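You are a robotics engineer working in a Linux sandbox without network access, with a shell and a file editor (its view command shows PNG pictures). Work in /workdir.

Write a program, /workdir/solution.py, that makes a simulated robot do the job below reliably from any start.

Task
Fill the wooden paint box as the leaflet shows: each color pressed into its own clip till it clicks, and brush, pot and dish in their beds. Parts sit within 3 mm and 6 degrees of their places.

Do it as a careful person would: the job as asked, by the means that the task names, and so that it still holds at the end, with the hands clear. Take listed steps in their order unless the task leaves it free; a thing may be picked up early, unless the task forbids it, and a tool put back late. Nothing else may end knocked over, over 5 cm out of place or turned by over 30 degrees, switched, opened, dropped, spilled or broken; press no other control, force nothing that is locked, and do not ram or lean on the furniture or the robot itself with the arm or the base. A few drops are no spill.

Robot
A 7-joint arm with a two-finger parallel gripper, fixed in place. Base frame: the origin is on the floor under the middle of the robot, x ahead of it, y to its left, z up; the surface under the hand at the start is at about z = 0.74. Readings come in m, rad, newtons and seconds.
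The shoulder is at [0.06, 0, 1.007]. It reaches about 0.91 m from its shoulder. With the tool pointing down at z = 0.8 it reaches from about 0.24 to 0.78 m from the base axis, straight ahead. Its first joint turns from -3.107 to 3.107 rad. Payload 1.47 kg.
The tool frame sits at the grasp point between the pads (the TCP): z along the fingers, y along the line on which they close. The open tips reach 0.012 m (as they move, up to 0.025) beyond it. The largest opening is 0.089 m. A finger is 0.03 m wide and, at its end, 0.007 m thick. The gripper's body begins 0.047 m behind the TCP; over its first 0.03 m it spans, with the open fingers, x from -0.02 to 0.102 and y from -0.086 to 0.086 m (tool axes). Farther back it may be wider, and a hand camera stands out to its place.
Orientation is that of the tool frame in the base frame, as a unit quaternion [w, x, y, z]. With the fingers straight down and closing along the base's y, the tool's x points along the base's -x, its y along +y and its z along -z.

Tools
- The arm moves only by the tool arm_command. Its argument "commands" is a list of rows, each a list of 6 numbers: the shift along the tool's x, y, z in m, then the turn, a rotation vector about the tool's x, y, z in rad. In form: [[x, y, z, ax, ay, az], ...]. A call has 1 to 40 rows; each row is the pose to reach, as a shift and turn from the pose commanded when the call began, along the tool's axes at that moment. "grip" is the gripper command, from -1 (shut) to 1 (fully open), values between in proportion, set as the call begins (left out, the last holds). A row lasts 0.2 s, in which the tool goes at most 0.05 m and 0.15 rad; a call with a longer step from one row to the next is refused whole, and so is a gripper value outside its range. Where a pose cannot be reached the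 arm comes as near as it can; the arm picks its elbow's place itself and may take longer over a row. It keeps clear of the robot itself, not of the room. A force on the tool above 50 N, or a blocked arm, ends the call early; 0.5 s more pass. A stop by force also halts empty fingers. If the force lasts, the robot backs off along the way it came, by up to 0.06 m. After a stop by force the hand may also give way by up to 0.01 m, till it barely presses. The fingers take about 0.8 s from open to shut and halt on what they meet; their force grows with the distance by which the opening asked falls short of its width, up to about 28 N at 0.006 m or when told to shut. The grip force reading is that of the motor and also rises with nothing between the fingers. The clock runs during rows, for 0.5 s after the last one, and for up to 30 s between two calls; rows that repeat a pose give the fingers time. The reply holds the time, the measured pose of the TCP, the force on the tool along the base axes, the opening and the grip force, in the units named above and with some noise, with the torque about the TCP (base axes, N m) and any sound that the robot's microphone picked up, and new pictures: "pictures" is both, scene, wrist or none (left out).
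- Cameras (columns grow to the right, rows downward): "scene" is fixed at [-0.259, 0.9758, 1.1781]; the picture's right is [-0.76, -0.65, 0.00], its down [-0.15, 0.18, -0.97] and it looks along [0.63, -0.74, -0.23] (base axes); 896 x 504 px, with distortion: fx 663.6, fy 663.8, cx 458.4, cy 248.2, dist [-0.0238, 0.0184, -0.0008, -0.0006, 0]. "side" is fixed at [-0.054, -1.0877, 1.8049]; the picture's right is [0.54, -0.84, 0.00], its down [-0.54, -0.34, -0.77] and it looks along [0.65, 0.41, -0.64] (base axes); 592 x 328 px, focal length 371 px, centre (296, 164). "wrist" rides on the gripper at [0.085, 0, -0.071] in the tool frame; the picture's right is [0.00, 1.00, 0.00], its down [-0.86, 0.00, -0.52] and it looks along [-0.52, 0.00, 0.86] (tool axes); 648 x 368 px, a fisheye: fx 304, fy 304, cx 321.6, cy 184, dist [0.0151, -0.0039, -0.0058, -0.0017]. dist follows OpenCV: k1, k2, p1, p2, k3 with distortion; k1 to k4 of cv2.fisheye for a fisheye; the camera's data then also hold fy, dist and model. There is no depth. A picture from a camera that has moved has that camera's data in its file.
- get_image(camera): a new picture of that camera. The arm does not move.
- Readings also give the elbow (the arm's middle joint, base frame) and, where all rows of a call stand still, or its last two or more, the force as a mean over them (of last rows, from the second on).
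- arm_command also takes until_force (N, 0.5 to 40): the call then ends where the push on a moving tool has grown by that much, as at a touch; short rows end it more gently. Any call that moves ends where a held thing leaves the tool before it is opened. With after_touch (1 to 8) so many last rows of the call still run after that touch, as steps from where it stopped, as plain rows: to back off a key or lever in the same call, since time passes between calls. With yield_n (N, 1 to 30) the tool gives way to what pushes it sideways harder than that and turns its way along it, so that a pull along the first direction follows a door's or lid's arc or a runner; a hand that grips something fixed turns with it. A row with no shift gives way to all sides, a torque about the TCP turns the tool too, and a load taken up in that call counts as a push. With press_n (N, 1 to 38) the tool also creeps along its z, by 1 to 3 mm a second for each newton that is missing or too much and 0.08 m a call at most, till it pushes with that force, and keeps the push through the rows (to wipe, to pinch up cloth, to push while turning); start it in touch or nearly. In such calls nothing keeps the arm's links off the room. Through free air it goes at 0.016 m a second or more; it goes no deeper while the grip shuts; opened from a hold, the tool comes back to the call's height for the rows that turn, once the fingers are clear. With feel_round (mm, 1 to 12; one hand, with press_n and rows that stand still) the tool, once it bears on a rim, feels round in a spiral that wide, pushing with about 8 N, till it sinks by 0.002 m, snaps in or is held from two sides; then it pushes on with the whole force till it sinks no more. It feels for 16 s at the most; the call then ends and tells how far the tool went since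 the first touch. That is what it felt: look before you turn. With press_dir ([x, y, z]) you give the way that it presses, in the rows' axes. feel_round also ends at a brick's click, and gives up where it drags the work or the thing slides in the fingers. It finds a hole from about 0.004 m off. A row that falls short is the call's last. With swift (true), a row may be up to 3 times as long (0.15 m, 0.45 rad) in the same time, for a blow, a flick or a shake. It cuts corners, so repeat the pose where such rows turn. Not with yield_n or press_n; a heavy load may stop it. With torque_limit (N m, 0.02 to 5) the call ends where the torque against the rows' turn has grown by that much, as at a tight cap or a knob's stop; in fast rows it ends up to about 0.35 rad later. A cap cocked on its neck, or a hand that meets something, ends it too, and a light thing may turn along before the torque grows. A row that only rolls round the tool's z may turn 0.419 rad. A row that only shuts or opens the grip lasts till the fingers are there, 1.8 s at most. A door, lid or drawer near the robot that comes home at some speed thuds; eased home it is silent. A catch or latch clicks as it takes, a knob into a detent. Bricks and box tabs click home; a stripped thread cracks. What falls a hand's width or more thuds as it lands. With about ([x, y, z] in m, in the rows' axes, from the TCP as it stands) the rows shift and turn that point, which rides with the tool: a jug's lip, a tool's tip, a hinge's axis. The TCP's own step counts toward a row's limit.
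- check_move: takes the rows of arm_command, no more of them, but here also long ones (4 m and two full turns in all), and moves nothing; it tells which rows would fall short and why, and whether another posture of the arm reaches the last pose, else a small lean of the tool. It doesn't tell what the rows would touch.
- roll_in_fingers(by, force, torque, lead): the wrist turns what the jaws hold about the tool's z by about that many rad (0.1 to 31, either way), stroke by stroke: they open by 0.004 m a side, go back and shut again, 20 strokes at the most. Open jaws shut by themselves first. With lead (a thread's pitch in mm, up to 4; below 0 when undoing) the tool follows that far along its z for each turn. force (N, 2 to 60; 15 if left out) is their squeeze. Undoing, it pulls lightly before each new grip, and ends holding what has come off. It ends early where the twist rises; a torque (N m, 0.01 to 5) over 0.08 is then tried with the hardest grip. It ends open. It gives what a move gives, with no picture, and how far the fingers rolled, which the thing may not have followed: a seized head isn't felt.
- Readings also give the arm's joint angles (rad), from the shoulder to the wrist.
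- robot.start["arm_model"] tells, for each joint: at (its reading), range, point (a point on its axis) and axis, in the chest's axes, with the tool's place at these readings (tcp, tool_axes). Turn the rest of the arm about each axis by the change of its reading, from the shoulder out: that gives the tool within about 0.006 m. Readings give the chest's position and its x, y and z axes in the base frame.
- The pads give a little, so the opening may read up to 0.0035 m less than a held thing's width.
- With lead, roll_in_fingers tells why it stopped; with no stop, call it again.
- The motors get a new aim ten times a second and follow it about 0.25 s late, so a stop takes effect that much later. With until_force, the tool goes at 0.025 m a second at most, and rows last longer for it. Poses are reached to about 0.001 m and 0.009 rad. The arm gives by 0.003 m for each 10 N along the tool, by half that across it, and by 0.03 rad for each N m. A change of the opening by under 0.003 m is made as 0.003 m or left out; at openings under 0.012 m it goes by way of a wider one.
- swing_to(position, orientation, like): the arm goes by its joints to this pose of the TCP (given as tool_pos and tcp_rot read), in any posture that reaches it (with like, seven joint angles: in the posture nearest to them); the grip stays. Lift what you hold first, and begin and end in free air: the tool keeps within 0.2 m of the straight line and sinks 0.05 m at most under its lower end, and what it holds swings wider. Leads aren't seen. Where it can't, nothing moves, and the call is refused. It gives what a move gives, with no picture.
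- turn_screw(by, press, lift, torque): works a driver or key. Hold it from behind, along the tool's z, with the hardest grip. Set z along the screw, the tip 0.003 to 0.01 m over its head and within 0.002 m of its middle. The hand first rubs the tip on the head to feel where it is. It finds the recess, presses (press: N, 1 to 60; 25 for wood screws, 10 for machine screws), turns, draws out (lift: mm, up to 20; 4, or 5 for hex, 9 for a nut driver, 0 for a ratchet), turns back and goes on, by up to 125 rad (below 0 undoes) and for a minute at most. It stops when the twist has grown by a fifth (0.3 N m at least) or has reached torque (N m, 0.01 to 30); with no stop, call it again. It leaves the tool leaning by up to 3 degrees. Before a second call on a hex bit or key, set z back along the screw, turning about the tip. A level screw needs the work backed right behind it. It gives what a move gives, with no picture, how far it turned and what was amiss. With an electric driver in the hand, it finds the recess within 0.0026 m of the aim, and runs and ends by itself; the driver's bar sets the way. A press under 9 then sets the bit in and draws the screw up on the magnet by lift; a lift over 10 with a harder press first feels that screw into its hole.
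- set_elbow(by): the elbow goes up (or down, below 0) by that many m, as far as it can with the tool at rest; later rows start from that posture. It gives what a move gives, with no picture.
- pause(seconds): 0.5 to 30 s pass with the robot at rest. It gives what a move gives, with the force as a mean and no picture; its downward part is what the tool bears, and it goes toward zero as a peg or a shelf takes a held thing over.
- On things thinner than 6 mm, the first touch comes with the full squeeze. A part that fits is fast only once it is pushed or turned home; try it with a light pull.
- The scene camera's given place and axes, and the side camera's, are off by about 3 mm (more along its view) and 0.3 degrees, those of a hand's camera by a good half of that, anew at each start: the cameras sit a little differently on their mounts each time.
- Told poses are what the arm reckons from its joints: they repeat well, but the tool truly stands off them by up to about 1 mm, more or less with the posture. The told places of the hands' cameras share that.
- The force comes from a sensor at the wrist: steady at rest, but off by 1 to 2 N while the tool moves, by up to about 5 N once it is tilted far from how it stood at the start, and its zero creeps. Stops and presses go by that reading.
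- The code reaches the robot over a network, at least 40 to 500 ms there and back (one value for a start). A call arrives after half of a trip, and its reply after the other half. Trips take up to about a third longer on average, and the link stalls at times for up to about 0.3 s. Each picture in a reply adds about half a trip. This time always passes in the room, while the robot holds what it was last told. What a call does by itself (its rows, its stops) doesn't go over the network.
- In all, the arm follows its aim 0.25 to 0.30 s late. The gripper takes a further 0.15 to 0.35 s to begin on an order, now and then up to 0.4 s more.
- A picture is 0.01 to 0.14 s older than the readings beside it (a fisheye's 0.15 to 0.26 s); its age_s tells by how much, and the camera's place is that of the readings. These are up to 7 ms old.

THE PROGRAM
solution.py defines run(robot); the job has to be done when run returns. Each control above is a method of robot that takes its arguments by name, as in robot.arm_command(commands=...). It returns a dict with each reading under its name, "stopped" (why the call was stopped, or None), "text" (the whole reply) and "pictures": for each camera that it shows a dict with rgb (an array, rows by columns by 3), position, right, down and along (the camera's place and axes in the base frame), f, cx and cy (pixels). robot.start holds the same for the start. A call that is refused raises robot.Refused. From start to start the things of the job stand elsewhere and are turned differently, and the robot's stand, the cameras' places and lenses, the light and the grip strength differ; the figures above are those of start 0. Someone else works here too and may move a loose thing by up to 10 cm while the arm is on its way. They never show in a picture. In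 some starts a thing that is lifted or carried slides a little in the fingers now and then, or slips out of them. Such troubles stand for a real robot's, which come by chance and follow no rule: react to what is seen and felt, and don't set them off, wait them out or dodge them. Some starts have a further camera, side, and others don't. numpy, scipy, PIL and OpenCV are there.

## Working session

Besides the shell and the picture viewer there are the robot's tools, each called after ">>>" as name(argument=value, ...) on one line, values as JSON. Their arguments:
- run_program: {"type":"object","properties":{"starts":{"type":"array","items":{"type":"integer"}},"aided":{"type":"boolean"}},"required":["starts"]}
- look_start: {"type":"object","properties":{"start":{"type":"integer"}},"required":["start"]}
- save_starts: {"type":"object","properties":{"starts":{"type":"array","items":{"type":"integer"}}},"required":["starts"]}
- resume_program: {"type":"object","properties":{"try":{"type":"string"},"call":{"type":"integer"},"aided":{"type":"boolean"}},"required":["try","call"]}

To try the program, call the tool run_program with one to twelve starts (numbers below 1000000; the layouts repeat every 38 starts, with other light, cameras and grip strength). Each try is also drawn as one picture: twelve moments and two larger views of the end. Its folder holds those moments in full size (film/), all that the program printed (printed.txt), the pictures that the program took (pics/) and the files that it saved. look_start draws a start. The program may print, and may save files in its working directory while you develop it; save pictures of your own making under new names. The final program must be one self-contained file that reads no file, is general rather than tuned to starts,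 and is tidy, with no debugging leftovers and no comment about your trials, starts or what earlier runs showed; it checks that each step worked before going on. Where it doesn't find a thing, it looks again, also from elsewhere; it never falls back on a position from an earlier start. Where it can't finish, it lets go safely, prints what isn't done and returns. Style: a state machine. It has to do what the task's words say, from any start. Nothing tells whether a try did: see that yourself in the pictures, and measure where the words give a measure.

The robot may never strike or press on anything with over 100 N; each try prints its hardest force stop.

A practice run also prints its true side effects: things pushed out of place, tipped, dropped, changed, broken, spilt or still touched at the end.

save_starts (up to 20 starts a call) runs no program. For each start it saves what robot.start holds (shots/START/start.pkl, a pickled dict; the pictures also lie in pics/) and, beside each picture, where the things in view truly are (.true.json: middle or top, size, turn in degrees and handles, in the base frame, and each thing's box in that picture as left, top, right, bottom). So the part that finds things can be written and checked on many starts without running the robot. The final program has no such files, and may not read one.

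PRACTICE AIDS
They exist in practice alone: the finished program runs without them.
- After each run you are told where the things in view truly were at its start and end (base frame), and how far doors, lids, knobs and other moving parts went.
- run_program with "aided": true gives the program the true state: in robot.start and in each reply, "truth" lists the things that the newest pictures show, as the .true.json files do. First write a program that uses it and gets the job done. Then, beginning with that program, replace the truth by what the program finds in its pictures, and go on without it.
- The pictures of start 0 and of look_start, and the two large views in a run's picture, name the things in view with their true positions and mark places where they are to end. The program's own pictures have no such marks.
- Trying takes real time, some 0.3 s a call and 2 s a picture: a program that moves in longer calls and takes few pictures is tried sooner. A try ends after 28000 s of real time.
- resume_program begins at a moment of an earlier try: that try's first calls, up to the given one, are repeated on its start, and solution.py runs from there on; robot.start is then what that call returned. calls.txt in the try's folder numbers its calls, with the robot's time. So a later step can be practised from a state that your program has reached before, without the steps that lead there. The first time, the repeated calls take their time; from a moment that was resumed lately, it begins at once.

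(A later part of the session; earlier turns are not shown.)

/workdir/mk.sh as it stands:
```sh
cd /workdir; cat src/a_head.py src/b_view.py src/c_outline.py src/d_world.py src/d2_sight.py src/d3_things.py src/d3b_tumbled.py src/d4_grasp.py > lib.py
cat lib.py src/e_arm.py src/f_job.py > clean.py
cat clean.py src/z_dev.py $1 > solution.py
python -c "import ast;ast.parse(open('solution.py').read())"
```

>>> run_program(starts=[610809,667701,414824,99488,208232,320765,463734,590188,229630,500477,591975,944978], aided=false)

```text
start 610809: the program ran to its end; ended at 1350 s after 525 calls; force stops 0; side effects: none; picture: runs/024_start610809/film.png
truly, at the start (base frame, m): water pot middle [0.643, 0.289, 0.766], turned -77.0 degrees; mixing dish middle [0.636, -0.096, 0.759], turned -14.0 degrees; water brush middle [0.6, 0.565, 0.755], turned -18.0 degrees; white paint pan middle [0.45, 0.003, 0.757], turned 57.0 degrees; yellow paint pan middle [0.463, 0.491, 0.757], turned -21.0 degrees; orange paint pan middle [0.376, -0.071, 0.748], turned 1.0 degrees; red paint pan middle [0.458, 0.426, 0.757], turned -168.0 degrees; pink paint pan middle [0.416, 0.281, 0.752], turned 159.0 degrees; purple paint pan middle [0.748, 0.111, 0.757], turned -93.0 degrees; blue paint pan middle [0.623, 0.407, 0.757], turned -143.0 degrees; teal paint pan middle [0.307, -0.06, 0.748], turned -108.0 degrees; green paint pan middle [0.489, -0.112, 0.757], turned 135.0 degrees; brown paint pan middle [0.35, 0.226, 0.748], turned -111.0 degrees; grey paint pan middle [0.513, 0.03, 0.757], turned -24.0 degrees; black paint pan middle [0.419, 0.203, 0.753], turned 150.0 degrees
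truly, at the end (base frame, m): water pot middle [0.568, 0.121, 0.778], turned -107.0 degrees; mixing dish middle [0.509, 0.121, 0.771], turned 2.0 degrees; water brush middle [0.539, 0.232, 0.767], turned -90.0 degrees; white paint pan middle [0.566, 0.297, 0.769], turned 91.0 degrees; yellow paint pan middle [0.566, 0.272, 0.769], turned -90.0 degrees; orange paint pan middle [0.566, 0.247, 0.769], turned -90.0 degrees; red paint pan middle [0.566, 0.222, 0.769], turned 90.0 degrees; pink paint pan middle [0.566, 0.197, 0.769], turned 90.0 degrees; purple paint pan middle [0.566, 0.172, 0.769], turned -90.0 degrees; blue paint pan middle [0.508, 0.297, 0.769], turned 90.0 degrees; teal paint pan middle [0.508, 0.272, 0.769], turned -90.0 degrees; green paint pan middle [0.508, 0.247, 0.769], turned 89.0 degrees; brown paint pan middle [0.508, 0.222, 0.769], turned -90.0 degrees; grey paint pan middle [0.508, 0.197, 0.769], turned -90.0 degrees; black paint pan middle [0.508, 0.172, 0.769], turned 90.0 degrees; wooden paint box middle [0.537, 0.201, 0.759], turned -90.0 degrees
inspect, white: it is no longer where it was
The box is filled.

start 667701: the program ran to its end; ended at 1192 s after 490 calls; force stops 0; side effects: none; picture: runs/024_start667701/film.png
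truly, at the start (base frame, m): water pot middle [0.695, 0.0, 0.766], turned 144.0 degrees; mixing dish middle [0.638, -0.146, 0.759], turned -45.0 degrees; water brush middle [0.611, 0.526, 0.755], turned 169.0 degrees; white paint pan middle [0.465, -0.213, 0.757], turned -166.0 degrees; yellow paint pan middle [0.362, 0.196, 0.748], turned 52.0 degrees; orange paint pan middle [0.515, -0.215, 0.757], turned -99.0 degrees; red paint pan middle [0.415, 0.177, 0.753], turned 69.0 degrees; pink paint pan middle [0.375, 0.389, 0.748], turned -81.0 degrees; purple paint pan middle [0.707, 0.213, 0.757], turned 120.0 degrees; blue paint pan middle [0.73, 0.111, 0.757], turned 134.0 degrees; teal paint pan middle [0.512, -0.098, 0.757], turned 24.0 degrees; green paint pan middle [0.509, -0.035, 0.757], turned 102.0 degrees; brown paint pan middle [0.469, 0.481, 0.757], turned 129.0 degrees; grey paint pan middle [0.436, -0.108, 0.757], turned -164.0 degrees; black paint pan middle [0.414, 0.102, 0.748], turned -167.0 degrees; wooden paint box middle [0.535, 0.15, 0.759], turned -90.0 degrees
truly, at the end (base frame, m): water pot middle [0.566, 0.072, 0.778], turned 142.0 degrees; mixing dish middle [0.508, 0.071, 0.771], turned -28.0 degrees; water brush middle [0.536, 0.182, 0.767], turned -90.0 degrees; white paint pan middle [0.565, 0.247, 0.769], turned -89.0 degrees; yellow paint pan middle [0.565, 0.222, 0.769], turned -90.0 degrees; orange paint pan middle [0.565, 0.197, 0.769], turned -90.0 degrees; red paint pan middle [0.565, 0.172, 0.769], turned 91.0 degrees; pink paint pan middle [0.565, 0.147, 0.769], turned -90.0 degrees; purple paint pan middle [0.565, 0.122, 0.769], turned 90.0 degrees; blue paint pan middle [0.507, 0.247, 0.769], turned 90.0 degrees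; teal paint pan middle [0.507, 0.222, 0.769], turned 90.0 degrees; green paint pan middle [0.507, 0.197, 0.769], turned 91.0 degrees; brown paint pan middle [0.507, 0.172, 0.769], turned 90.0 degrees; grey paint pan middle [0.507, 0.147, 0.769], turned -89.0 degrees; black paint pan middle [0.507, 0.122, 0.769], turned 90.0 degrees; wooden paint box middle [0.536, 0.151, 0.759], turned -90.0 degrees
inspect, blue: it is no longer where it was
The box is filled.

start 414824: the program ran to its end; ended at 1151 s after 463 calls; force stops 0; side effects: none; picture: runs/024_start414824/film.png
truly, at the start (base frame, m): water pot middle [0.605, -0.184, 0.766], turned -87.0 degrees; mixing dish middle [0.639, -0.384, 0.758], turned -125.0 degrees; water brush middle [0.76, 0.244, 0.755], turned -173.0 degrees; white paint pan middle [0.469, -0.287, 0.754], turned 111.0 degrees; yellow paint pan middle [0.484, 0.35, 0.757], turned 21.0 degrees; orange paint pan middle [0.548, -0.222, 0.757], turned -112.0 degrees; red paint pan middle [0.536, 0.347, 0.757], turned 128.0 degrees; pink paint pan middle [0.398, -0.022, 0.748], turned 1.0 degrees; purple paint pan middle [0.788, 0.109, 0.757], turned -30.0 degrees; blue paint pan middle [0.74, -0.025, 0.757], turned 155.0 degrees; teal paint pan middle [0.425, -0.085, 0.748], turned -173.0 degrees; green paint pan middle [0.443, -0.169, 0.748], turned -134.0 degrees; brown paint pan middle [0.595, 0.17, 0.757], turned -117.0 degrees; grey paint pan middle [0.555, -0.376, 0.757], turned 21.0 degrees; black paint pan middle [0.588, 0.351, 0.757], turned -46.0 degrees; wooden paint box middle [0.585, 0.0, 0.759], turned -90.0 degrees
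truly, at the end (base frame, m): water pot middle [0.618, -0.08, 0.778], turned -74.0 degrees; mixing dish middle [0.559, -0.079, 0.771], turned -82.0 degrees; water brush middle [0.589, 0.033, 0.767], turned -90.0 degrees; white paint pan middle [0.618, 0.096, 0.769], turned 90.0 degrees; yellow paint pan middle [0.617, 0.071, 0.769], turned -90.0 degrees; orange paint pan middle [0.617, 0.046, 0.769], turned -90.0 degrees; red paint pan middle [0.617, 0.021, 0.769], turned -90.0 degrees; pink paint pan middle [0.617, -0.004, 0.769], turned -90.0 degrees; purple paint pan middle [0.617, -0.029, 0.769], turned -90.0 degrees; blue paint pan middle [0.56, 0.096, 0.769], turned 90.0 degrees; teal paint pan middle [0.559, 0.071, 0.769], turned 90.0 degrees; green paint pan middle [0.559, 0.046, 0.769], turned -90.0 degrees; brown paint pan middle [0.559, 0.021, 0.769], turned -90.0 degrees; grey paint pan middle [0.559, -0.004, 0.769], turned 90.0 degrees; black paint pan middle [0.559, -0.029, 0.769], turned -90.0 degrees; wooden paint box middle [0.588, 0.0, 0.759], turned -90.0 degrees
carry, brown: it has slid in the fingers
The box is filled.

start 99488: the program ran to its end; ended at 1061 s after 458 calls; force stops 0; side effects: none; picture: runs/024_start99488/film.png
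truly, at the start (base frame, m): water pot middle [0.675, 0.229, 0.766], turned -122.0 degrees; mixing dish middle [0.706, -0.107, 0.759], turned 40.0 degrees; water brush middle [0.658, 0.542, 0.758], turned 68.0 degrees; white paint pan middle [0.437, -0.144, 0.757], turned -161.0 degrees; yellow paint pan middle [0.359, 0.273, 0.748], turned 95.0 degrees; orange paint pan middle [0.316, 0.094, 0.748], turned 24.0 degrees; red paint pan middle [0.557, 0.449, 0.757], turned 178.0 degrees; pink paint pan middle [0.278, 0.332, 0.748], turned -160.0 degrees; purple paint pan middle [0.737, 0.035, 0.757], turned 5.0 degrees; blue paint pan middle [0.723, 0.307, 0.757], turned -107.0 degrees; teal paint pan middle [0.486, -0.186, 0.755], turned 1.0 degrees; green paint pan middle [0.43, -0.02, 0.757], turned 99.0 degrees; brown paint pan middle [0.394, 0.149, 0.748], turned -82.0 degrees; grey paint pan middle [0.491, -0.024, 0.757], turned 116.0 degrees; black paint pan middle [0.421, 0.398, 0.754], turned -45.0 degrees
truly, at the end (base frame, m): water pot middle [0.568, 0.121, 0.778], turned -141.0 degrees; mixing dish middle [0.509, 0.122, 0.771], turned 56.0 degrees; water brush middle [0.538, 0.233, 0.767], turned -89.0 degrees; white paint pan middle [0.567, 0.297, 0.769], turned -90.0 degrees; yellow paint pan middle [0.567, 0.272, 0.769], turned 90.0 degrees; orange paint pan middle [0.567, 0.247, 0.769], turned -90.0 degrees; red paint pan middle [0.567, 0.222, 0.769], turned 90.0 degrees; pink paint pan middle [0.567, 0.197, 0.769], turned 90.0 degrees; purple paint pan middle [0.566, 0.172, 0.769], turned -90.0 degrees; blue paint pan middle [0.509, 0.297, 0.769], turned -90.0 degrees; teal paint pan middle [0.509, 0.272, 0.769], turned -90.0 degrees;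 green paint pan middle [0.509, 0.247, 0.769], turned 90.0 degrees; brown paint pan middle [0.509, 0.222, 0.769], turned -90.0 degrees; grey paint pan middle [0.509, 0.197, 0.769], turned 90.0 degrees; black paint pan middle [0.508, 0.172, 0.769], turned -90.0 degrees; wooden paint box middle [0.538, 0.201, 0.759], turned -90.0 degrees
The box is filled.

start 208232: the program ran to its end; ended at 1418 s after 571 calls; force stops 0; side effects: none; picture: runs/024_start208232/film.png
truly, at the start (base frame, m): water pot middle [0.739, 0.32, 0.766], turned -169.0 degrees; mixing dish middle [0.729, -0.058, 0.759], turned -124.0 degrees; water brush middle [0.724, 0.482, 0.755], turned 150.0 degrees; white paint pan middle [0.382, 0.135, 0.748], turned -135.0 degrees; yellow paint pan middle [0.442, 0.521, 0.757], turned 162.0 degrees; orange paint pan middle [0.543, -0.01, 0.757], turned 118.0 degrees; red paint pan middle [0.423, 0.337, 0.755], turned -118.0 degrees; pink paint pan middle [0.494, 0.352, 0.757], turned 83.0 degrees; purple paint pan middle [0.663, 0.095, 0.757], turned -27.0 degrees; blue paint pan middle [0.629, 0.406, 0.757], turned -44.0 degrees; teal paint pan middle [0.419, 0.015, 0.754], turned -56.0 degrees; green paint pan middle [0.502, -0.135, 0.757], turned 144.0 degrees; brown paint pan middle [0.354, 0.431, 0.748], turned 133.0 degrees; grey paint pan middle [0.318, -0.052, 0.748], turned -11.0 degrees; black paint pan middle [0.517, 0.508, 0.757], turned -68.0 degrees; wooden paint box middle [0.535, 0.2, 0.759], turned -90.0 degrees
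truly, at the end (base frame, m): water pot middle [0.567, 0.118, 0.778], turned 159.0 degrees; mixing dish middle [0.507, 0.118, 0.771], turned -122.0 degrees; water brush middle [0.534, 0.23, 0.767], turned -89.0 degrees; white paint pan middle [0.563, 0.294, 0.769], turned 91.0 degrees; yellow paint pan middle [0.563, 0.269, 0.769], turned 91.0 degrees; orange paint pan middle [0.564, 0.244, 0.769], turned 91.0 degrees; red paint pan middle [0.564, 0.219, 0.769], turned -89.0 degrees; pink paint pan middle [0.564, 0.194, 0.769], turned 91.0 degrees; purple paint pan middle [0.565, 0.169, 0.769], turned -89.0 degrees; blue paint pan middle [0.505, 0.294, 0.769], turned -89.0 degrees; teal paint pan middle [0.505, 0.269, 0.769], turned -89.0 degrees; green paint pan middle [0.506, 0.244, 0.769], turned 91.0 degrees; brown paint pan middle [0.506, 0.219, 0.769], turned 91.0 degrees; grey paint pan middle [0.506, 0.194, 0.769], turned -89.0 degrees; black paint pan middle [0.507, 0.169, 0.769], turned -89.0 degrees; wooden paint box middle [0.535, 0.198, 0.759], turned -89.0 degrees
carry, white: it has slid in the fingers
set_down, red: the arm did not get there (stopped in row 3: the held thing left the tool; the commanded pose is now the measured one)
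red slipped out of the fingers
carry, red: it has slid in the fingers
set_down, teal: the arm did not get there (stopped in row 4: the held thing left the tool; the commanded pose is now the measured one)
teal slipped out of the fingers
The box is filled.

start 320765: the program ran to its end; ended at 962 s after 388 calls; force stops 0; side effects: none; picture: runs/024_start320765/film.png
truly, at the start (base frame, m): water pot middle [0.669, 0.218, 0.766], turned -95.0 degrees; mixing dish middle [0.678, -0.157, 0.759], turned 83.0 degrees; water brush middle [0.641, 0.411, 0.755], turned -11.0 degrees; white paint pan middle [0.432, -0.172, 0.757], turned -73.0 degrees; yellow paint pan middle [0.562, 0.474, 0.757], turned 136.0 degrees; orange paint pan middle [0.491, -0.15, 0.757], turned 176.0 degrees; red paint pan middle [0.499, 0.431, 0.757], turned -83.0 degrees; pink paint pan middle [0.455, 0.306, 0.757], turned 161.0 degrees; purple paint pan middle [0.653, 0.02, 0.757], turned 88.0 degrees; blue paint pan middle [0.665, 0.08, 0.757], turned -71.0 degrees; teal paint pan middle [0.389, 0.025, 0.748], turned -81.0 degrees; green paint pan middle [0.462, -0.074, 0.757], turned 61.0 degrees; brown paint pan middle [0.523, 0.357, 0.757], turned 31.0 degrees; grey paint pan middle [0.505, -0.215, 0.757], turned -70.0 degrees; black paint pan middle [0.352, 0.137, 0.748], turned -30.0 degrees; wooden paint box middle [0.535, 0.1, 0.759], turned -90.0 degrees
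truly, at the end (base frame, m): water pot middle [0.567, 0.021, 0.778], turned -114.0 degrees; mixing dish middle [0.509, 0.021, 0.771], turned 99.0 degrees; water brush middle [0.539, 0.133, 0.767], turned -90.0 degrees; white paint pan middle [0.568, 0.197, 0.769], turned -90.0 degrees; yellow paint pan middle [0.567, 0.172, 0.769], turned 90.0 degrees; orange paint pan middle [0.567, 0.147, 0.769], turned 90.0 degrees; red paint pan middle [0.567, 0.122, 0.769], turned -90.0 degrees; pink paint pan middle [0.567, 0.097, 0.769], turned 90.0 degrees; purple paint pan middle [0.567, 0.072, 0.769], turned 90.0 degrees; blue paint pan middle [0.51, 0.197, 0.769], turned -90.0 degrees; teal paint pan middle [0.509, 0.172, 0.769], turned -90.0 degrees; green paint pan middle [0.509, 0.147, 0.769], turned 90.0 degrees; brown paint pan middle [0.509, 0.122, 0.769], turned -90.0 degrees; grey paint pan middle [0.509, 0.097, 0.769], turned -90.0 degrees; black paint pan middle [0.509, 0.072, 0.769], turned -90.0 degrees; wooden paint box middle [0.538, 0.101, 0.759], turned -90.0 degrees
The box is filled.

start 463734: the program ran to its end; ended at 1015 s after 424 calls; force stops 0; side effects: none; picture: runs/024_start463734/film.png
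truly, at the start (base frame, m): water pot middle [0.738, -0.037, 0.766], turned -50.0 degrees; mixing dish middle [0.678, -0.204, 0.759], turned 34.0 degrees; water brush middle [0.694, 0.375, 0.755], turned 78.0 degrees; white paint pan middle [0.477, -0.122, 0.757], turned 147.0 degrees; yellow paint pan middle [0.335, 0.324, 0.748], turned 91.0 degrees; orange paint pan middle [0.567, -0.189, 0.757], turned 63.0 degrees; red paint pan middle [0.39, 0.234, 0.748], turned 57.0 degrees; pink paint pan middle [0.452, 0.342, 0.757], turned 31.0 degrees; purple paint pan middle [0.68, -0.001, 0.757], turned 84.0 degrees; blue paint pan middle [0.697, 0.262, 0.757], turned -33.0 degrees; teal paint pan middle [0.363, -0.213, 0.748], turned -75.0 degrees; green paint pan middle [0.322, -0.096, 0.748], turned -22.0 degrees; brown paint pan middle [0.532, 0.503, 0.757], turned 0.0 degrees; grey paint pan middle [0.482, -0.03, 0.757], turned 135.0 degrees; black paint pan middle [0.488, 0.461, 0.757], turned -177.0 degrees; wooden paint box middle [0.535, 0.15, 0.759], turned -90.0 degrees
truly, at the end (base frame, m): water pot middle [0.567, 0.07, 0.778], turned -53.0 degrees; mixing dish middle [0.508, 0.07, 0.771], turned 50.0 degrees; water brush middle [0.536, 0.182, 0.767], turned -89.0 degrees; white paint pan middle [0.565, 0.246, 0.769], turned 90.0 degrees; yellow paint pan middle [0.565, 0.221, 0.769], turned 90.0 degrees; orange paint pan middle [0.565, 0.196, 0.769], turned 90.0 degrees; red paint pan middle [0.565, 0.171, 0.769], turned -90.0 degrees; pink paint pan middle [0.565, 0.146, 0.769], turned -90.0 degrees; purple paint pan middle [0.565, 0.121, 0.769], turned 90.0 degrees; blue paint pan middle [0.507, 0.246, 0.769], turned -90.0 degrees; teal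 paint pan middle [0.507, 0.221, 0.769], turned -90.0 degrees; green paint pan middle [0.507, 0.196, 0.769], turned -90.0 degrees; brown paint pan middle [0.507, 0.171, 0.769], turned -90.0 degrees; grey paint pan middle [0.507, 0.146, 0.769], turned 90.0 degrees; black paint pan middle [0.507, 0.121, 0.769], turned 90.0 degrees; wooden paint box middle [0.536, 0.15, 0.759], turned -90.0 degrees
inspect, grey: it is no longer where it was
The box is filled.

start 590188: the program ran to its end; ended at 1177 s after 454 calls; force stops 0; side effects: none; picture: runs/024_start590188/film.png
truly, at the start (base frame, m): water pot middle [0.65, -0.08, 0.766], turned -13.0 degrees; mixing dish middle [0.721, -0.213, 0.759], turned 51.0 degrees; water brush middle [0.735, 0.376, 0.755], turned 72.0 degrees; white paint pan middle [0.473, -0.097, 0.755], turned -83.0 degrees; yellow paint pan middle [0.507, 0.255, 0.757], turned -143.0 degrees; orange paint pan middle [0.539, -0.192, 0.757], turned 26.0 degrees; red paint pan middle [0.548, 0.443, 0.757], turned -4.0 degrees; pink paint pan middle [0.618, 0.346, 0.757], turned -8.0 degrees; purple paint pan middle [0.727, 0.03, 0.757], turned 33.0 degrees; blue paint pan middle [0.75, 0.104, 0.757], turned 50.0 degrees; teal paint pan middle [0.414, -0.03, 0.748], turned -64.0 degrees; green paint pan middle [0.57, -0.12, 0.757], turned 45.0 degrees; brown paint pan middle [0.467, 0.331, 0.752], turned -176.0 degrees; grey paint pan middle [0.518, -0.27, 0.757], turned 36.0 degrees; black paint pan middle [0.48, 0.086, 0.757], turned -23.0 degrees
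truly, at the end (base frame, m): water pot middle [0.619, 0.02, 0.778], turned -1.0 degrees; mixing dish middle [0.56, 0.021, 0.771], turned 65.0 degrees; water brush middle [0.588, 0.132, 0.767], turned -90.0 degrees; white paint pan middle [0.618, 0.197, 0.769], turned -90.0 degrees; yellow paint pan middle [0.618, 0.172, 0.769], turned 90.0 degrees; orange paint pan middle [0.617, 0.147, 0.769], turned 90.0 degrees; red paint pan middle [0.617, 0.122, 0.769], turned -90.0 degrees; pink paint pan middle [0.617, 0.097, 0.769], turned -90.0 degrees; purple paint pan middle [0.617, 0.072, 0.769], turned 90.0 degrees; blue paint pan middle [0.56, 0.197, 0.769], turned 90.0 degrees; teal paint pan middle [0.56, 0.172, 0.769], turned -90.0 degrees; green paint pan middle [0.559, 0.147, 0.769], turned 90.0 degrees; brown paint pan middle [0.559, 0.122, 0.769], turned 90.0 degrees; grey paint pan middle [0.559, 0.097, 0.769], turned 90.0 degrees; black paint pan middle [0.559, 0.072, 0.769], turned -90.0 degrees; wooden paint box middle [0.588, 0.101, 0.759], turned -90.0 degrees
insert, grey: it does not go in
The box is filled.

start 229630: the program ran to its end; ended at 1506 s after 591 calls; force stops 0; side effects: none; picture: runs/024_start229630/film.png
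truly, at the start (base frame, m): water pot middle [0.761, 0.075, 0.766], turned -58.0 degrees; mixing dish middle [0.703, -0.218, 0.759], turned 53.0 degrees; water brush middle [0.763, 0.429, 0.76], turned 176.0 degrees; white paint pan middle [0.565, -0.069, 0.757], turned 160.0 degrees; yellow paint pan middle [0.481, 0.424, 0.757], turned 29.0 degrees; orange paint pan middle [0.46, 0.012, 0.751], turned -21.0 degrees; red paint pan middle [0.519, 0.551, 0.751], turned 31.0 degrees; pink paint pan middle [0.503, 0.314, 0.757], turned -176.0 degrees; purple paint pan middle [0.786, 0.22, 0.757], turned -168.0 degrees; blue paint pan middle [0.689, 0.115, 0.757], turned 115.0 degrees; teal paint pan middle [0.396, 0.18, 0.748], turned -152.0 degrees; green paint pan middle [0.446, 0.126, 0.748], turned -65.0 degrees; brown paint pan middle [0.452, 0.208, 0.748], turned -35.0 degrees; grey paint pan middle [0.48, -0.185, 0.757], turned -23.0 degrees; black paint pan middle [0.579, 0.504, 0.757], turned 78.0 degrees
truly, at the end (base frame, m): water pot middle [0.613, 0.068, 0.778], turned -62.0 degrees; mixing dish middle [0.554, 0.071, 0.771], turned 68.0 degrees; water brush middle [0.585, 0.182, 0.767], turned -91.0 degrees; white paint pan middle [0.616, 0.245, 0.769], turned 89.0 degrees; yellow paint pan middle [0.615, 0.22, 0.769], turned -91.0 degrees; orange paint pan middle [0.615, 0.195, 0.769], turned -91.0 degrees; red paint pan middle [0.614, 0.17, 0.769], turned 89.0 degrees; pink paint pan middle [0.614, 0.145, 0.769], turned 89.0 degrees; purple paint pan middle [0.613, 0.12, 0.769], turned 89.0 degrees; blue paint pan middle [0.558, 0.246, 0.769], turned 89.0 degrees; teal paint pan middle [0.557, 0.221, 0.769], turned 89.0 degrees; green paint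 pan middle [0.557, 0.196, 0.769], turned 89.0 degrees; brown paint pan middle [0.556, 0.171, 0.769], turned 89.0 degrees; grey paint pan middle [0.556, 0.146, 0.769], turned -91.0 degrees; black paint pan middle [0.555, 0.121, 0.769], turned 89.0 degrees; wooden paint box middle [0.585, 0.149, 0.759], turned -91.0 degrees
carry, teal: it has slid in the fingers
carry, green: it has slid in the fingers
The box is filled.

start 500477: the program ran to its end; ended at 1490 s after 594 calls; force stops 0; side effects: none; picture: runs/024_start500477/film.png
truly, at the start (base frame, m): water pot middle [0.716, 0.173, 0.766], turned 36.0 degrees; mixing dish middle [0.783, -0.158, 0.759], turned -45.0 degrees; water brush middle [0.788, 0.406, 0.755], turned -110.0 degrees; white paint pan middle [0.474, 0.139, 0.755], turned -98.0 degrees; yellow paint pan middle [0.606, 0.506, 0.757], turned -55.0 degrees; orange paint pan middle [0.576, -0.085, 0.757], turned -143.0 degrees; red paint pan middle [0.406, 0.398, 0.748], turned 72.0 degrees; pink paint pan middle [0.481, 0.072, 0.757], turned 84.0 degrees; purple paint pan middle [0.781, -0.059, 0.757], turned 95.0 degrees; blue paint pan middle [0.699, 0.232, 0.757], turned -112.0 degrees; teal paint pan middle [0.438, 0.201, 0.748], turned -40.0 degrees; green paint pan middle [0.384, 0.115, 0.748], turned -130.0 degrees; brown paint pan middle [0.621, 0.391, 0.757], turned -2.0 degrees; grey paint pan middle [0.562, -0.178, 0.757], turned 115.0 degrees; black paint pan middle [0.44, 0.291, 0.748], turned -22.0 degrees; wooden paint box middle [0.585, 0.15, 0.759], turned -90.0 degrees
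truly, at the end (base frame, m): water pot middle [0.616, 0.069, 0.778], turned 19.0 degrees; mixing dish middle [0.557, 0.068, 0.771], turned -20.0 degrees; water brush middle [0.585, 0.18, 0.767], turned -89.0 degrees; white paint pan middle [0.613, 0.244, 0.769], turned 91.0 degrees; yellow paint pan middle [0.614, 0.219, 0.769], turned -89.0 degrees; orange paint pan middle [0.614, 0.194, 0.769], turned -89.0 degrees; red paint pan middle [0.614, 0.169, 0.769], turned -89.0 degrees; pink paint pan middle [0.614, 0.144, 0.769], turned -89.0 degrees; purple paint pan middle [0.615, 0.119, 0.769], turned 91.0 degrees; blue paint pan middle [0.555, 0.244, 0.769], turned -89.0 degrees; teal paint pan middle [0.556, 0.219, 0.769], turned -89.0 degrees; green paint pan middle [0.556, 0.194, 0.769], turned -89.0 degrees; brown paint pan middle [0.556, 0.169, 0.769], turned -89.0 degrees; grey paint pan middle [0.556, 0.144, 0.769], turned 91.0 degrees; black paint pan middle [0.557, 0.119, 0.769], turned -89.0 degrees; wooden paint box middle [0.585, 0.148, 0.759], turned -89.0 degrees
take, pink: the fingers met something on the way down
take, pink: the fingers met something on the way down
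set_down, pink: the arm did not get there (stopped in row 4: the held thing left the tool; the commanded pose is now the measured one)
pink slipped out of the fingers
take, pink: the arm did not get there (stopped in row 5: the held thing left the tool; the commanded pose is now the measured one)
pink slipped out of the fingers
The box is filled.

start 591975: the program ran to its end; ended at 1299 s after 510 calls; force stops 0; side effects: none; picture: runs/024_start591975/film.png
truly, at the start (base frame, m): water pot middle [0.721, 0.011, 0.766], turned 121.0 degrees; mixing dish middle [0.697, -0.264, 0.759], turned 172.0 degrees; water brush middle [0.744, 0.293, 0.755], turned -7.0 degrees; white paint pan middle [0.497, -0.145, 0.757], turned 28.0 degrees; yellow paint pan middle [0.496, 0.436, 0.755], turned -53.0 degrees; orange paint pan middle [0.564, -0.215, 0.757], turned -63.0 degrees; red paint pan middle [0.481, 0.384, 0.757], turned -57.0 degrees; pink paint pan middle [0.432, 0.338, 0.757], turned 84.0 degrees; purple paint pan middle [0.654, -0.135, 0.757], turned -148.0 degrees; blue paint pan middle [0.719, 0.22, 0.757], turned -130.0 degrees; teal paint pan middle [0.39, -0.114, 0.748], turned 13.0 degrees; green paint pan middle [0.537, -0.319, 0.757], turned -169.0 degrees; brown paint pan middle [0.537, 0.374, 0.757], turned 174.0 degrees; grey paint pan middle [0.476, -0.313, 0.757], turned -123.0 degrees; black paint pan middle [0.413, 0.208, 0.748], turned 86.0 degrees; wooden paint box middle [0.535, 0.05, 0.759], turned -90.0 degrees
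truly, at the end (base frame, m): water pot middle [0.564, -0.033, 0.778], turned 117.0 degrees; mixing dish middle [0.505, -0.031, 0.771], turned -163.0 degrees; water brush middle [0.535, 0.079, 0.767], turned -90.0 degrees; white paint pan middle [0.565, 0.144, 0.769], turned 89.0 degrees; yellow paint pan middle [0.565, 0.119, 0.769], turned -91.0 degrees; orange paint pan middle [0.565, 0.094, 0.769], turned -91.0 degrees; red paint pan middle [0.564, 0.069, 0.769], turned -91.0 degrees; pink paint pan middle [0.564, 0.044, 0.769], turned 89.0 degrees; purple paint pan middle [0.564, 0.019, 0.769], turned 89.0 degrees; blue paint pan middle [0.507, 0.145, 0.769], turned -91.0 degrees; teal paint pan middle [0.507, 0.12, 0.769], turned 89.0 degrees; green paint pan middle [0.507, 0.095, 0.769], turned -91.0 degrees; brown paint pan middle [0.506, 0.07, 0.769], turned 89.0 degrees; grey paint pan middle [0.506, 0.045, 0.769], turned -91.0 degrees; black paint pan middle [0.506, 0.02, 0.769], turned 89.0 degrees; wooden paint box middle [0.535, 0.048, 0.759], turned -91.0 degrees
insert, yellow: it does not go in
take, purple: the arm did not get there (stopped in row 5: the held thing left the tool; the commanded pose is now the measured one)
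purple slipped out of the fingers
The box is filled.

start 944978: the program ran to its end; ended at 1190 s after 454 calls; force stops 0; side effects: none; picture: runs/024_start944978/film.png
truly, at the start (base frame, m): water pot middle [0.665, -0.267, 0.766], turned 46.0 degrees; mixing dish middle [0.7, -0.493, 0.759], turned 134.0 degrees; water brush middle [0.699, -0.001, 0.755], turned -68.0 degrees; white paint pan middle [0.333, -0.255, 0.748], turned 161.0 degrees; yellow paint pan middle [0.43, -0.09, 0.757], turned -163.0 degrees; orange paint pan middle [0.492, -0.64, 0.753], turned 57.0 degrees; red paint pan middle [0.571, 0.097, 0.757], turned -165.0 degrees; pink paint pan middle [0.52, 0.027, 0.757], turned -133.0 degrees; purple paint pan middle [0.664, -0.14, 0.757], turned -145.0 degrees; blue paint pan middle [0.726, -0.193, 0.757], turned -23.0 degrees; teal paint pan middle [0.46, -0.425, 0.757], turned -33.0 degrees; green paint pan middle [0.342, -0.469, 0.748], turned 79.0 degrees; brown paint pan middle [0.52, 0.083, 0.757], turned -37.0 degrees; grey paint pan middle [0.544, -0.465, 0.757], turned -133.0 degrees; black paint pan middle [0.41, 0.002, 0.752], turned 44.0 degrees; wooden paint box middle [0.535, -0.25, 0.759], turned -90.0 degrees
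truly, at the end (base frame, m): water pot middle [0.568, -0.332, 0.778], turned 73.0 degrees; mixing dish middle [0.509, -0.332, 0.771], turned 118.0 degrees; water brush middle [0.538, -0.221, 0.767], turned -91.0 degrees; white paint pan middle [0.566, -0.155, 0.769], turned 90.0 degrees; yellow paint pan middle [0.566, -0.18, 0.769], turned -90.0 degrees; orange paint pan middle [0.566, -0.205, 0.769], turned -90.0 degrees; red paint pan middle [0.566, -0.23, 0.769], turned 90.0 degrees; pink paint pan middle [0.566, -0.255, 0.769], turned -90.0 degrees; purple paint pan middle [0.566, -0.28, 0.769], turned -90.0 degrees; blue paint pan middle [0.508, -0.156, 0.769], turned -90.0 degrees; teal paint pan middle [0.508, -0.181, 0.769], turned -90.0 degrees; green paint pan middle [0.508, -0.206, 0.769], turned 90.0 degrees; brown paint pan middle [0.508, -0.231, 0.769], turned -90.0 degrees; grey paint pan middle [0.508, -0.256, 0.769], turned -90.0 degrees; black paint pan middle [0.508, -0.281, 0.769], turned 90.0 degrees; wooden paint box middle [0.537, -0.252, 0.759], turned -90.0 degrees
The box is filled.
```

View /workdir/runs/024_start500477/film.png

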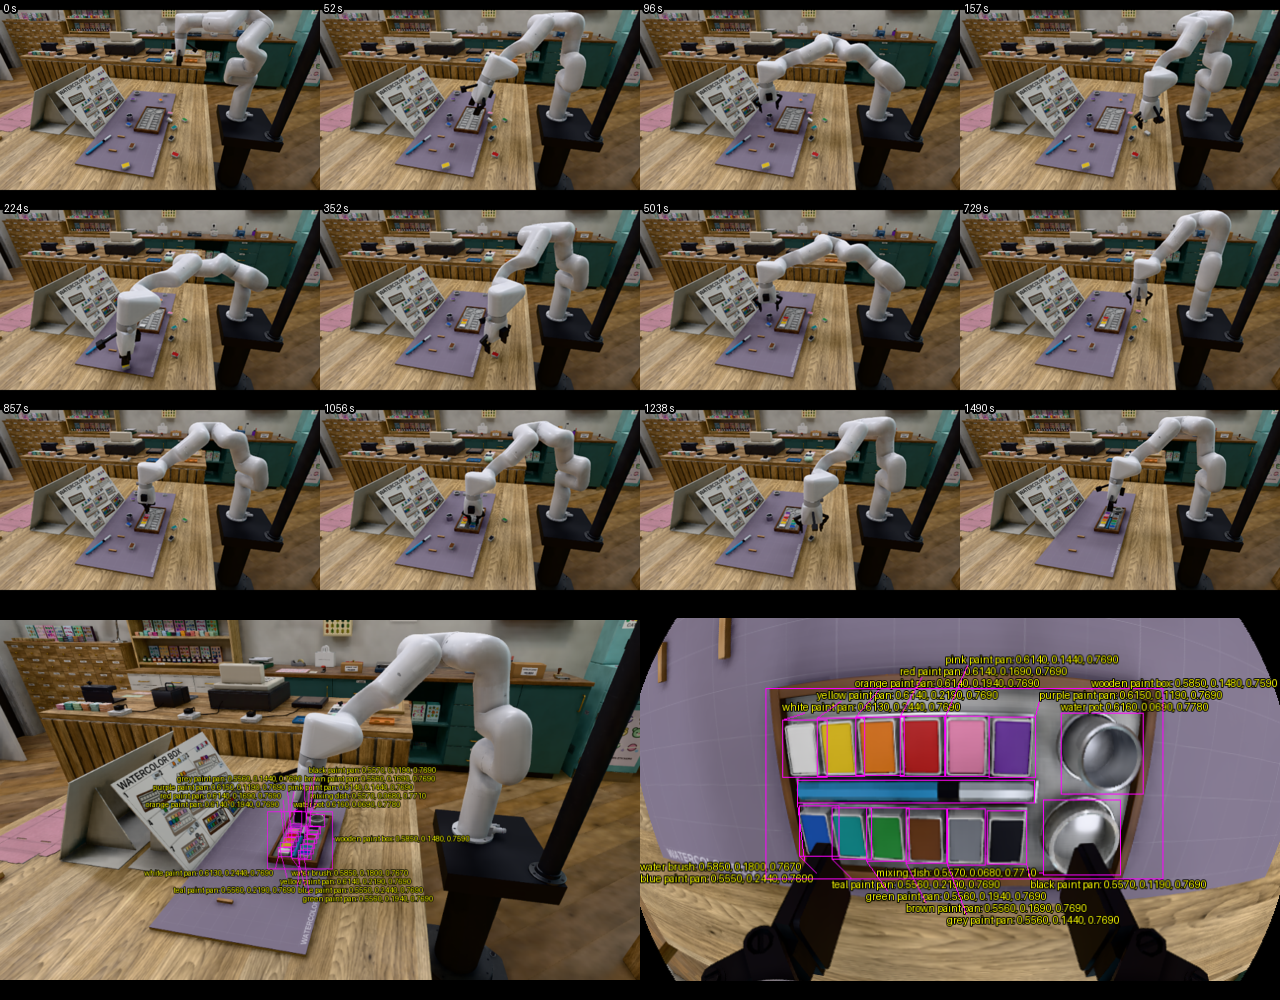

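```bash
cd /workdir; ls runs/024_start500477 runs/024_start500477/pics | head -30; ls runs/024_start500477/pics | wc -l; grep -n "swing_to\|set_elbow" runs/024_start500477/calls.txt | head -40; cat runs/024_start500477/pics/$(ls runs/024_start500477/pics | grep json | sed -n 30p)
```

```text
runs/024_start500477:
calls.txt
film
film.png
pics
printed.txt
solution.py

runs/024_start500477/pics:
000_scene.json
000_scene.png
000_side.json
000_side.png
000_wrist.json
000_wrist.png
002_wrist.json
002_wrist.png
008_wrist.json
008_wrist.png
009_wrist.json
009_wrist.png
011_wrist.json
011_wrist.png
012_wrist.json
012_wrist.png
014_wrist.json
014_wrist.png
015_wrist.json
015_wrist.png
017_wrist.json
420
1:1 3.2 s swing_to
182:182 451.3 s swing_to
183:183 452.1 s swing_to
211:211 544.0 s swing_to
212:212 544.8 s swing_to
243:243 641.7 s swing_to
244:244 642.5 s swing_to
277:277 751.3 s swing_to
278:278 752.1 s swing_to
{"position": [0.502, 0.0606, 0.8875], "right": [-0.9466, -0.3225, -0.0033], "down": [-0.2777, 0.8097, 0.5169], "along": [-0.1641, 0.4902, -0.856], "f": 304.0, "cx": 321.6, "cy": 184.0, "fy": 304.0, "dist": [0.0151, -0.0039, -0.0058, -0.0017], "model": "fisheye", "age_s": 0.244}
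```

```bash
cd /workdir; ls runs/024_start500477/pics | grep png | tr '\n' ' ' | sed 's/_wrist.png//g' | cut -c1-700; echo; sed -n 172,184p runs/024_start500477/calls.txt | tr '\n' ';'; sed -n 203,212p runs/024_start500477/calls.txt | tr '\n' ';';  sed -n 232,244p runs/024_start500477/calls.txt | tr '\n' ';'; sed -n 268,278p runs/024_start500477/calls.txt | tr '\n' ';'
```

```text
000_scene.png 000_side.png 000 002 008 009 011 012 014 015 017 018 020 021 023 024 026 027 029 030 032 033 035 038 039 043 044 048 049 052 054 066 067 070 072 077 098 099 102 103 115 116 119 121 126 145 147 149 152 156 172 173 176 177 183 211 212 215 217 224 225 226 227 228 229 230 231 233 234 235 236 237 238 239 242 243 245 246 249 250 256 257 258 259 260 262 263 264 265 266 267 268 269 270 272 274 275 277 278 281 282 291 292 293 294 295 297 298 299 300 301 302 303 304 305 306 309 310 312 313 315 316 319 320 328 329 330 331 332 333 335 336 337 338 339 340 341 342 343 345 346 349 350 352 353 358 375 376 378 380 391 392 394 395 399 418 419 421 423 427 444 445 447 448 452 469 470 472 474 478 4

172 417.2 s arm_command;173 421.6 s arm_command;174 425.6 s arm_command;175 431.3 s arm_command;176 433.5 s arm_command;177 439.2 s arm_command;178 442.0 s arm_command;179 444.7 s arm_command;180 446.4 s arm_command;181 450.4 s arm_command;182 451.3 s swing_to;183 452.1 s swing_to;184 454.6 s arm_command;203 520.7 s arm_command;204 524.5 s arm_command;205 530.2 s arm_command;206 532.4 s arm_command;207 534.9 s arm_command;208 537.5 s arm_command;209 539.3 s arm_command;210 542.7 s arm_command;211 544.0 s swing_to;212 544.8 s swing_to;232 613.4 s arm_command;233 617.3 s arm_command;234 623.0 s arm_command;235 625.2 s arm_command;236 630.5 s arm_command;237 632.9 s arm_command;238 634.1 s arm_command;239 635.7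 s arm_command;240 637.2 s arm_command;241 638.8 s arm_command;242 640.8 s arm_command;243 641.7 s swing_to;244 642.5 s swing_to;268 729.1 s arm_command;269 734.8 s arm_command;270 737.0 s arm_command;271 739.4 s arm_command;272 741.9 s arm_command;273 743.2 s arm_command;274 744.5 s arm_command;275 745.9 s arm_command;276 750.1 s arm_command;277 751.3 s swing_to;278 752.1 s swing_to;
```

```bash
cd /workdir; python - <<'E'
import cv2,numpy as np,json
d='runs/024_start500477/pics/'
ids=[152,156,172,173,176,177,183,211,212,215,217,224]
T=[]
for i in ids:
    im=cv2.imread(d+f'{i:03d}_wrist.png'); im=cv2.resize(im,None,fx=.75,fy=.75); cv2.putText(im,str(i),(4,20),0,.7,(0,0,255),2); T.append(im)
cv2.imwrite('v/a.png',np.vstack([np.hstack(T[i:i+3]) for i in range(0,12,3)]))
E
```

```text
(no output)
```

View /workdir/v/a.png

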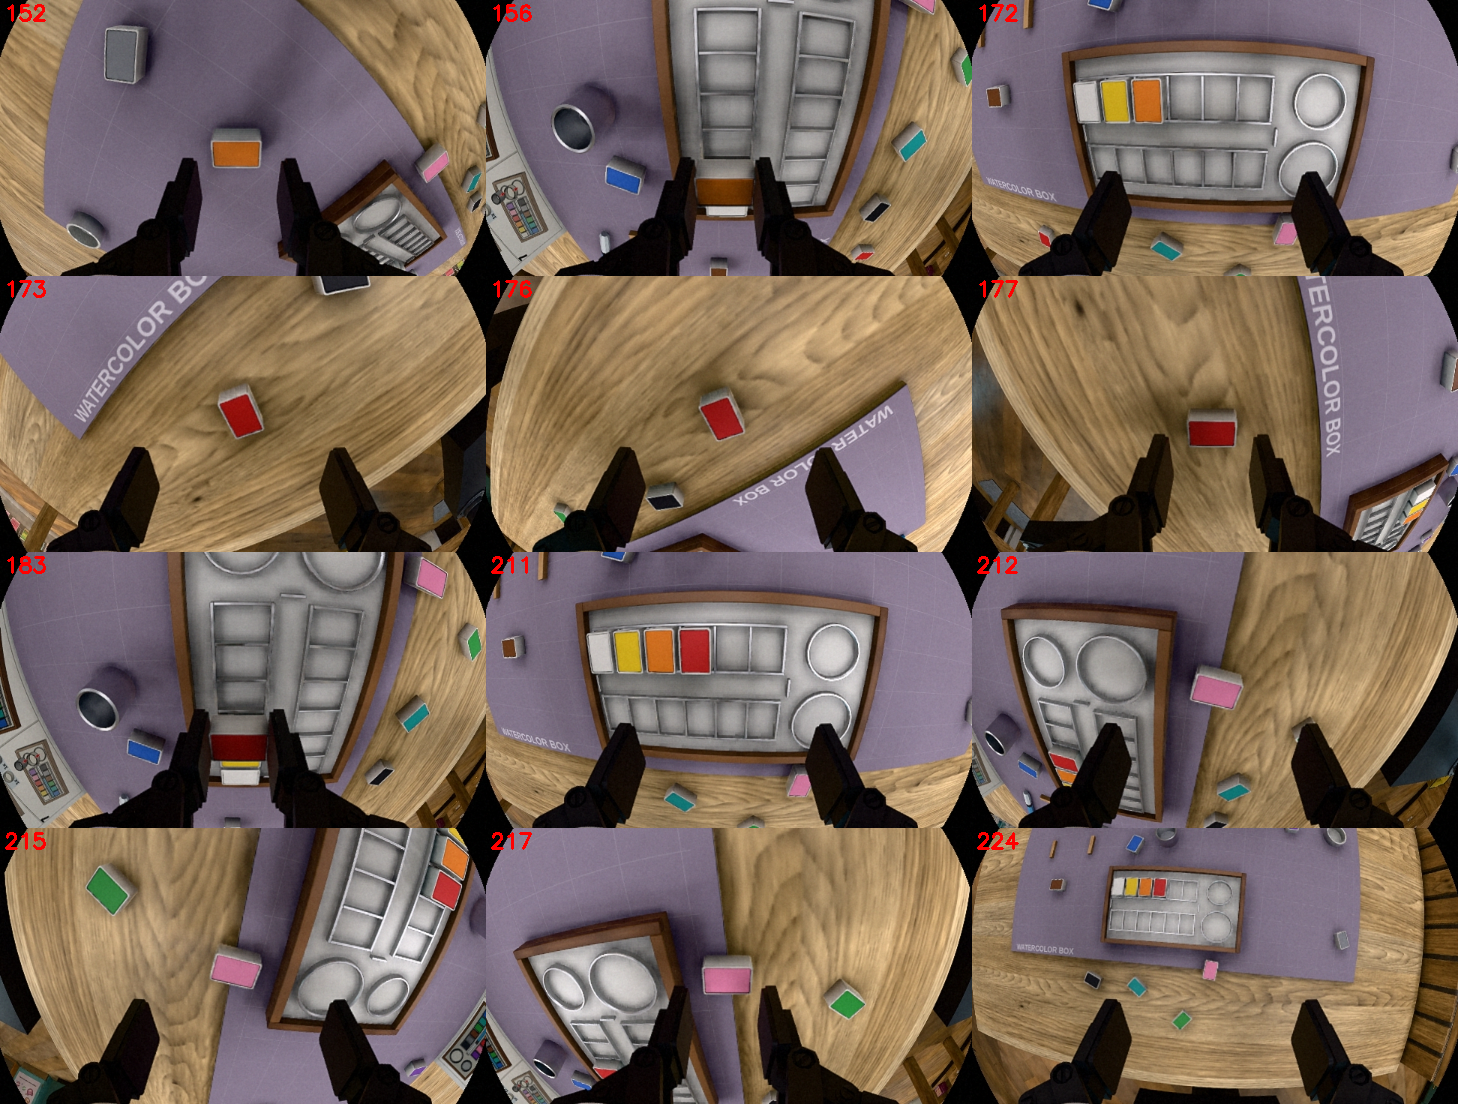

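```bash
cd /workdir; cp clean.py final_024.py; cp -r src src_024; sh mk.sh
```

```text
(no output)
```

>>> run_program(starts=[500477,208232], aided=true)

```text
start 500477: the program ran to its end; ended at 1478 s after 625 calls; force stops 0; side effects: none; picture: runs/025_start500477/film.png
truly, at the start (base frame, m): water pot middle [0.716, 0.173, 0.766], turned 36.0 degrees; mixing dish middle [0.783, -0.158, 0.759], turned -45.0 degrees; water brush middle [0.788, 0.406, 0.755], turned -110.0 degrees; white paint pan middle [0.474, 0.139, 0.755], turned -98.0 degrees; yellow paint pan middle [0.606, 0.506, 0.757], turned -55.0 degrees; orange paint pan middle [0.576, -0.085, 0.757], turned -143.0 degrees; red paint pan middle [0.406, 0.398, 0.748], turned 72.0 degrees; pink paint pan middle [0.481, 0.072, 0.757], turned 84.0 degrees; purple paint pan middle [0.781, -0.059, 0.757], turned 95.0 degrees; blue paint pan middle [0.699, 0.232, 0.757], turned -112.0 degrees; teal paint pan middle [0.438, 0.201, 0.748], turned -40.0 degrees; green paint pan middle [0.384, 0.115, 0.748], turned -130.0 degrees; brown paint pan middle [0.621, 0.391, 0.757], turned -2.0 degrees; grey paint pan middle [0.562, -0.178, 0.757], turned 115.0 degrees; black paint pan middle [0.44, 0.291, 0.748], turned -22.0 degrees; wooden paint box middle [0.585, 0.15, 0.759], turned -90.0 degrees
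truly, at the end (base frame, m): water pot middle [0.613, 0.069, 0.778], turned 18.0 degrees; mixing dish middle [0.555, 0.068, 0.771], turned -29.0 degrees; water brush middle [0.584, 0.18, 0.767], turned -90.0 degrees; white paint pan middle [0.612, 0.245, 0.769], turned 90.0 degrees; yellow paint pan middle [0.612, 0.22, 0.769], turned -90.0 degrees; orange paint pan middle [0.612, 0.195, 0.769], turned -89.0 degrees; red paint pan middle [0.612, 0.17, 0.769], turned -90.0 degrees; pink paint pan middle [0.612, 0.145, 0.769], turned 90.0 degrees; purple paint pan middle [0.613, 0.12, 0.769], turned 90.0 degrees; blue paint pan middle [0.554, 0.244, 0.769], turned -90.0 degrees; teal paint pan middle [0.554, 0.219, 0.769], turned -89.0 degrees; green paint pan middle [0.554, 0.194, 0.769], turned -90.0 degrees; brown paint pan middle [0.554, 0.169, 0.769], turned -90.0 degrees; grey paint pan middle [0.554, 0.144, 0.769], turned 90.0 degrees; black paint pan middle [0.555, 0.119, 0.769], turned -90.0 degrees; wooden paint box middle [0.583, 0.148, 0.759], turned -90.0 degrees
carry, white: it has slid in the fingers
insert, yellow: it does not go in
carry, red: it has slid in the fingers
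insert, teal: it does not go in
set_down, brush: the arm did not get there (stopped in row 3: the held thing left the tool; the commanded pose is now the measured one)
brush slipped out of the fingers
The box is filled.
t 1477.7 pics 172 calls 626

start 208232: the program ran to its end; ended at 1293 s after 539 calls; force stops 0; side effects: none; picture: runs/025_start208232/film.png
truly, at the start (base frame, m): water pot middle [0.739, 0.32, 0.766], turned -169.0 degrees; mixing dish middle [0.729, -0.058, 0.759], turned -124.0 degrees; water brush middle [0.724, 0.482, 0.755], turned 150.0 degrees; white paint pan middle [0.382, 0.135, 0.748], turned -135.0 degrees; yellow paint pan middle [0.442, 0.521, 0.757], turned 162.0 degrees; orange paint pan middle [0.543, -0.01, 0.757], turned 118.0 degrees; red paint pan middle [0.423, 0.337, 0.755], turned -118.0 degrees; pink paint pan middle [0.494, 0.352, 0.757], turned 83.0 degrees; purple paint pan middle [0.663, 0.095, 0.757], turned -27.0 degrees; blue paint pan middle [0.629, 0.406, 0.757], turned -44.0 degrees; teal paint pan middle [0.419, 0.015, 0.754], turned -56.0 degrees; green paint pan middle [0.502, -0.135, 0.757], turned 144.0 degrees; brown paint pan middle [0.354, 0.431, 0.748], turned 133.0 degrees; grey paint pan middle [0.318, -0.052, 0.748], turned -11.0 degrees; black paint pan middle [0.517, 0.508, 0.757], turned -68.0 degrees; wooden paint box middle [0.535, 0.2, 0.759], turned -90.0 degrees
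truly, at the end (base frame, m): water pot middle [0.567, 0.122, 0.778], turned 157.0 degrees; mixing dish middle [0.509, 0.121, 0.771], turned -123.0 degrees; water brush middle [0.538, 0.234, 0.767], turned -90.0 degrees; white paint pan middle [0.567, 0.297, 0.769], turned 90.0 degrees; yellow paint pan middle [0.567, 0.272, 0.769], turned 90.0 degrees; orange paint pan middle [0.567, 0.247, 0.769], turned 90.0 degrees; red paint pan middle [0.567, 0.222, 0.769], turned -90.0 degrees; pink paint pan middle [0.567, 0.197, 0.769], turned 90.0 degrees; purple paint pan middle [0.567, 0.172, 0.769], turned -89.0 degrees; blue paint pan middle [0.509, 0.298, 0.769], turned -90.0 degrees; teal paint pan middle [0.509, 0.273, 0.769], turned 90.0 degrees; green paint pan middle [0.509, 0.248, 0.769], turned 90.0 degrees; brown paint pan middle [0.509, 0.223, 0.769], turned 90.0 degrees; grey paint pan middle [0.509, 0.198, 0.769], turned -90.0 degrees; black paint pan middle [0.509, 0.173, 0.769], turned -90.0 degrees; wooden paint box middle [0.538, 0.202, 0.759], turned -90.0 degrees
set_down, red: the arm did not get there (stopped in row 4: the held thing left the tool; the commanded pose is now the measured one)
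red slipped out of the fingers
carry, teal: it has slid in the fingers
The box is filled.
t 1292.6 pics 149 calls 540
```

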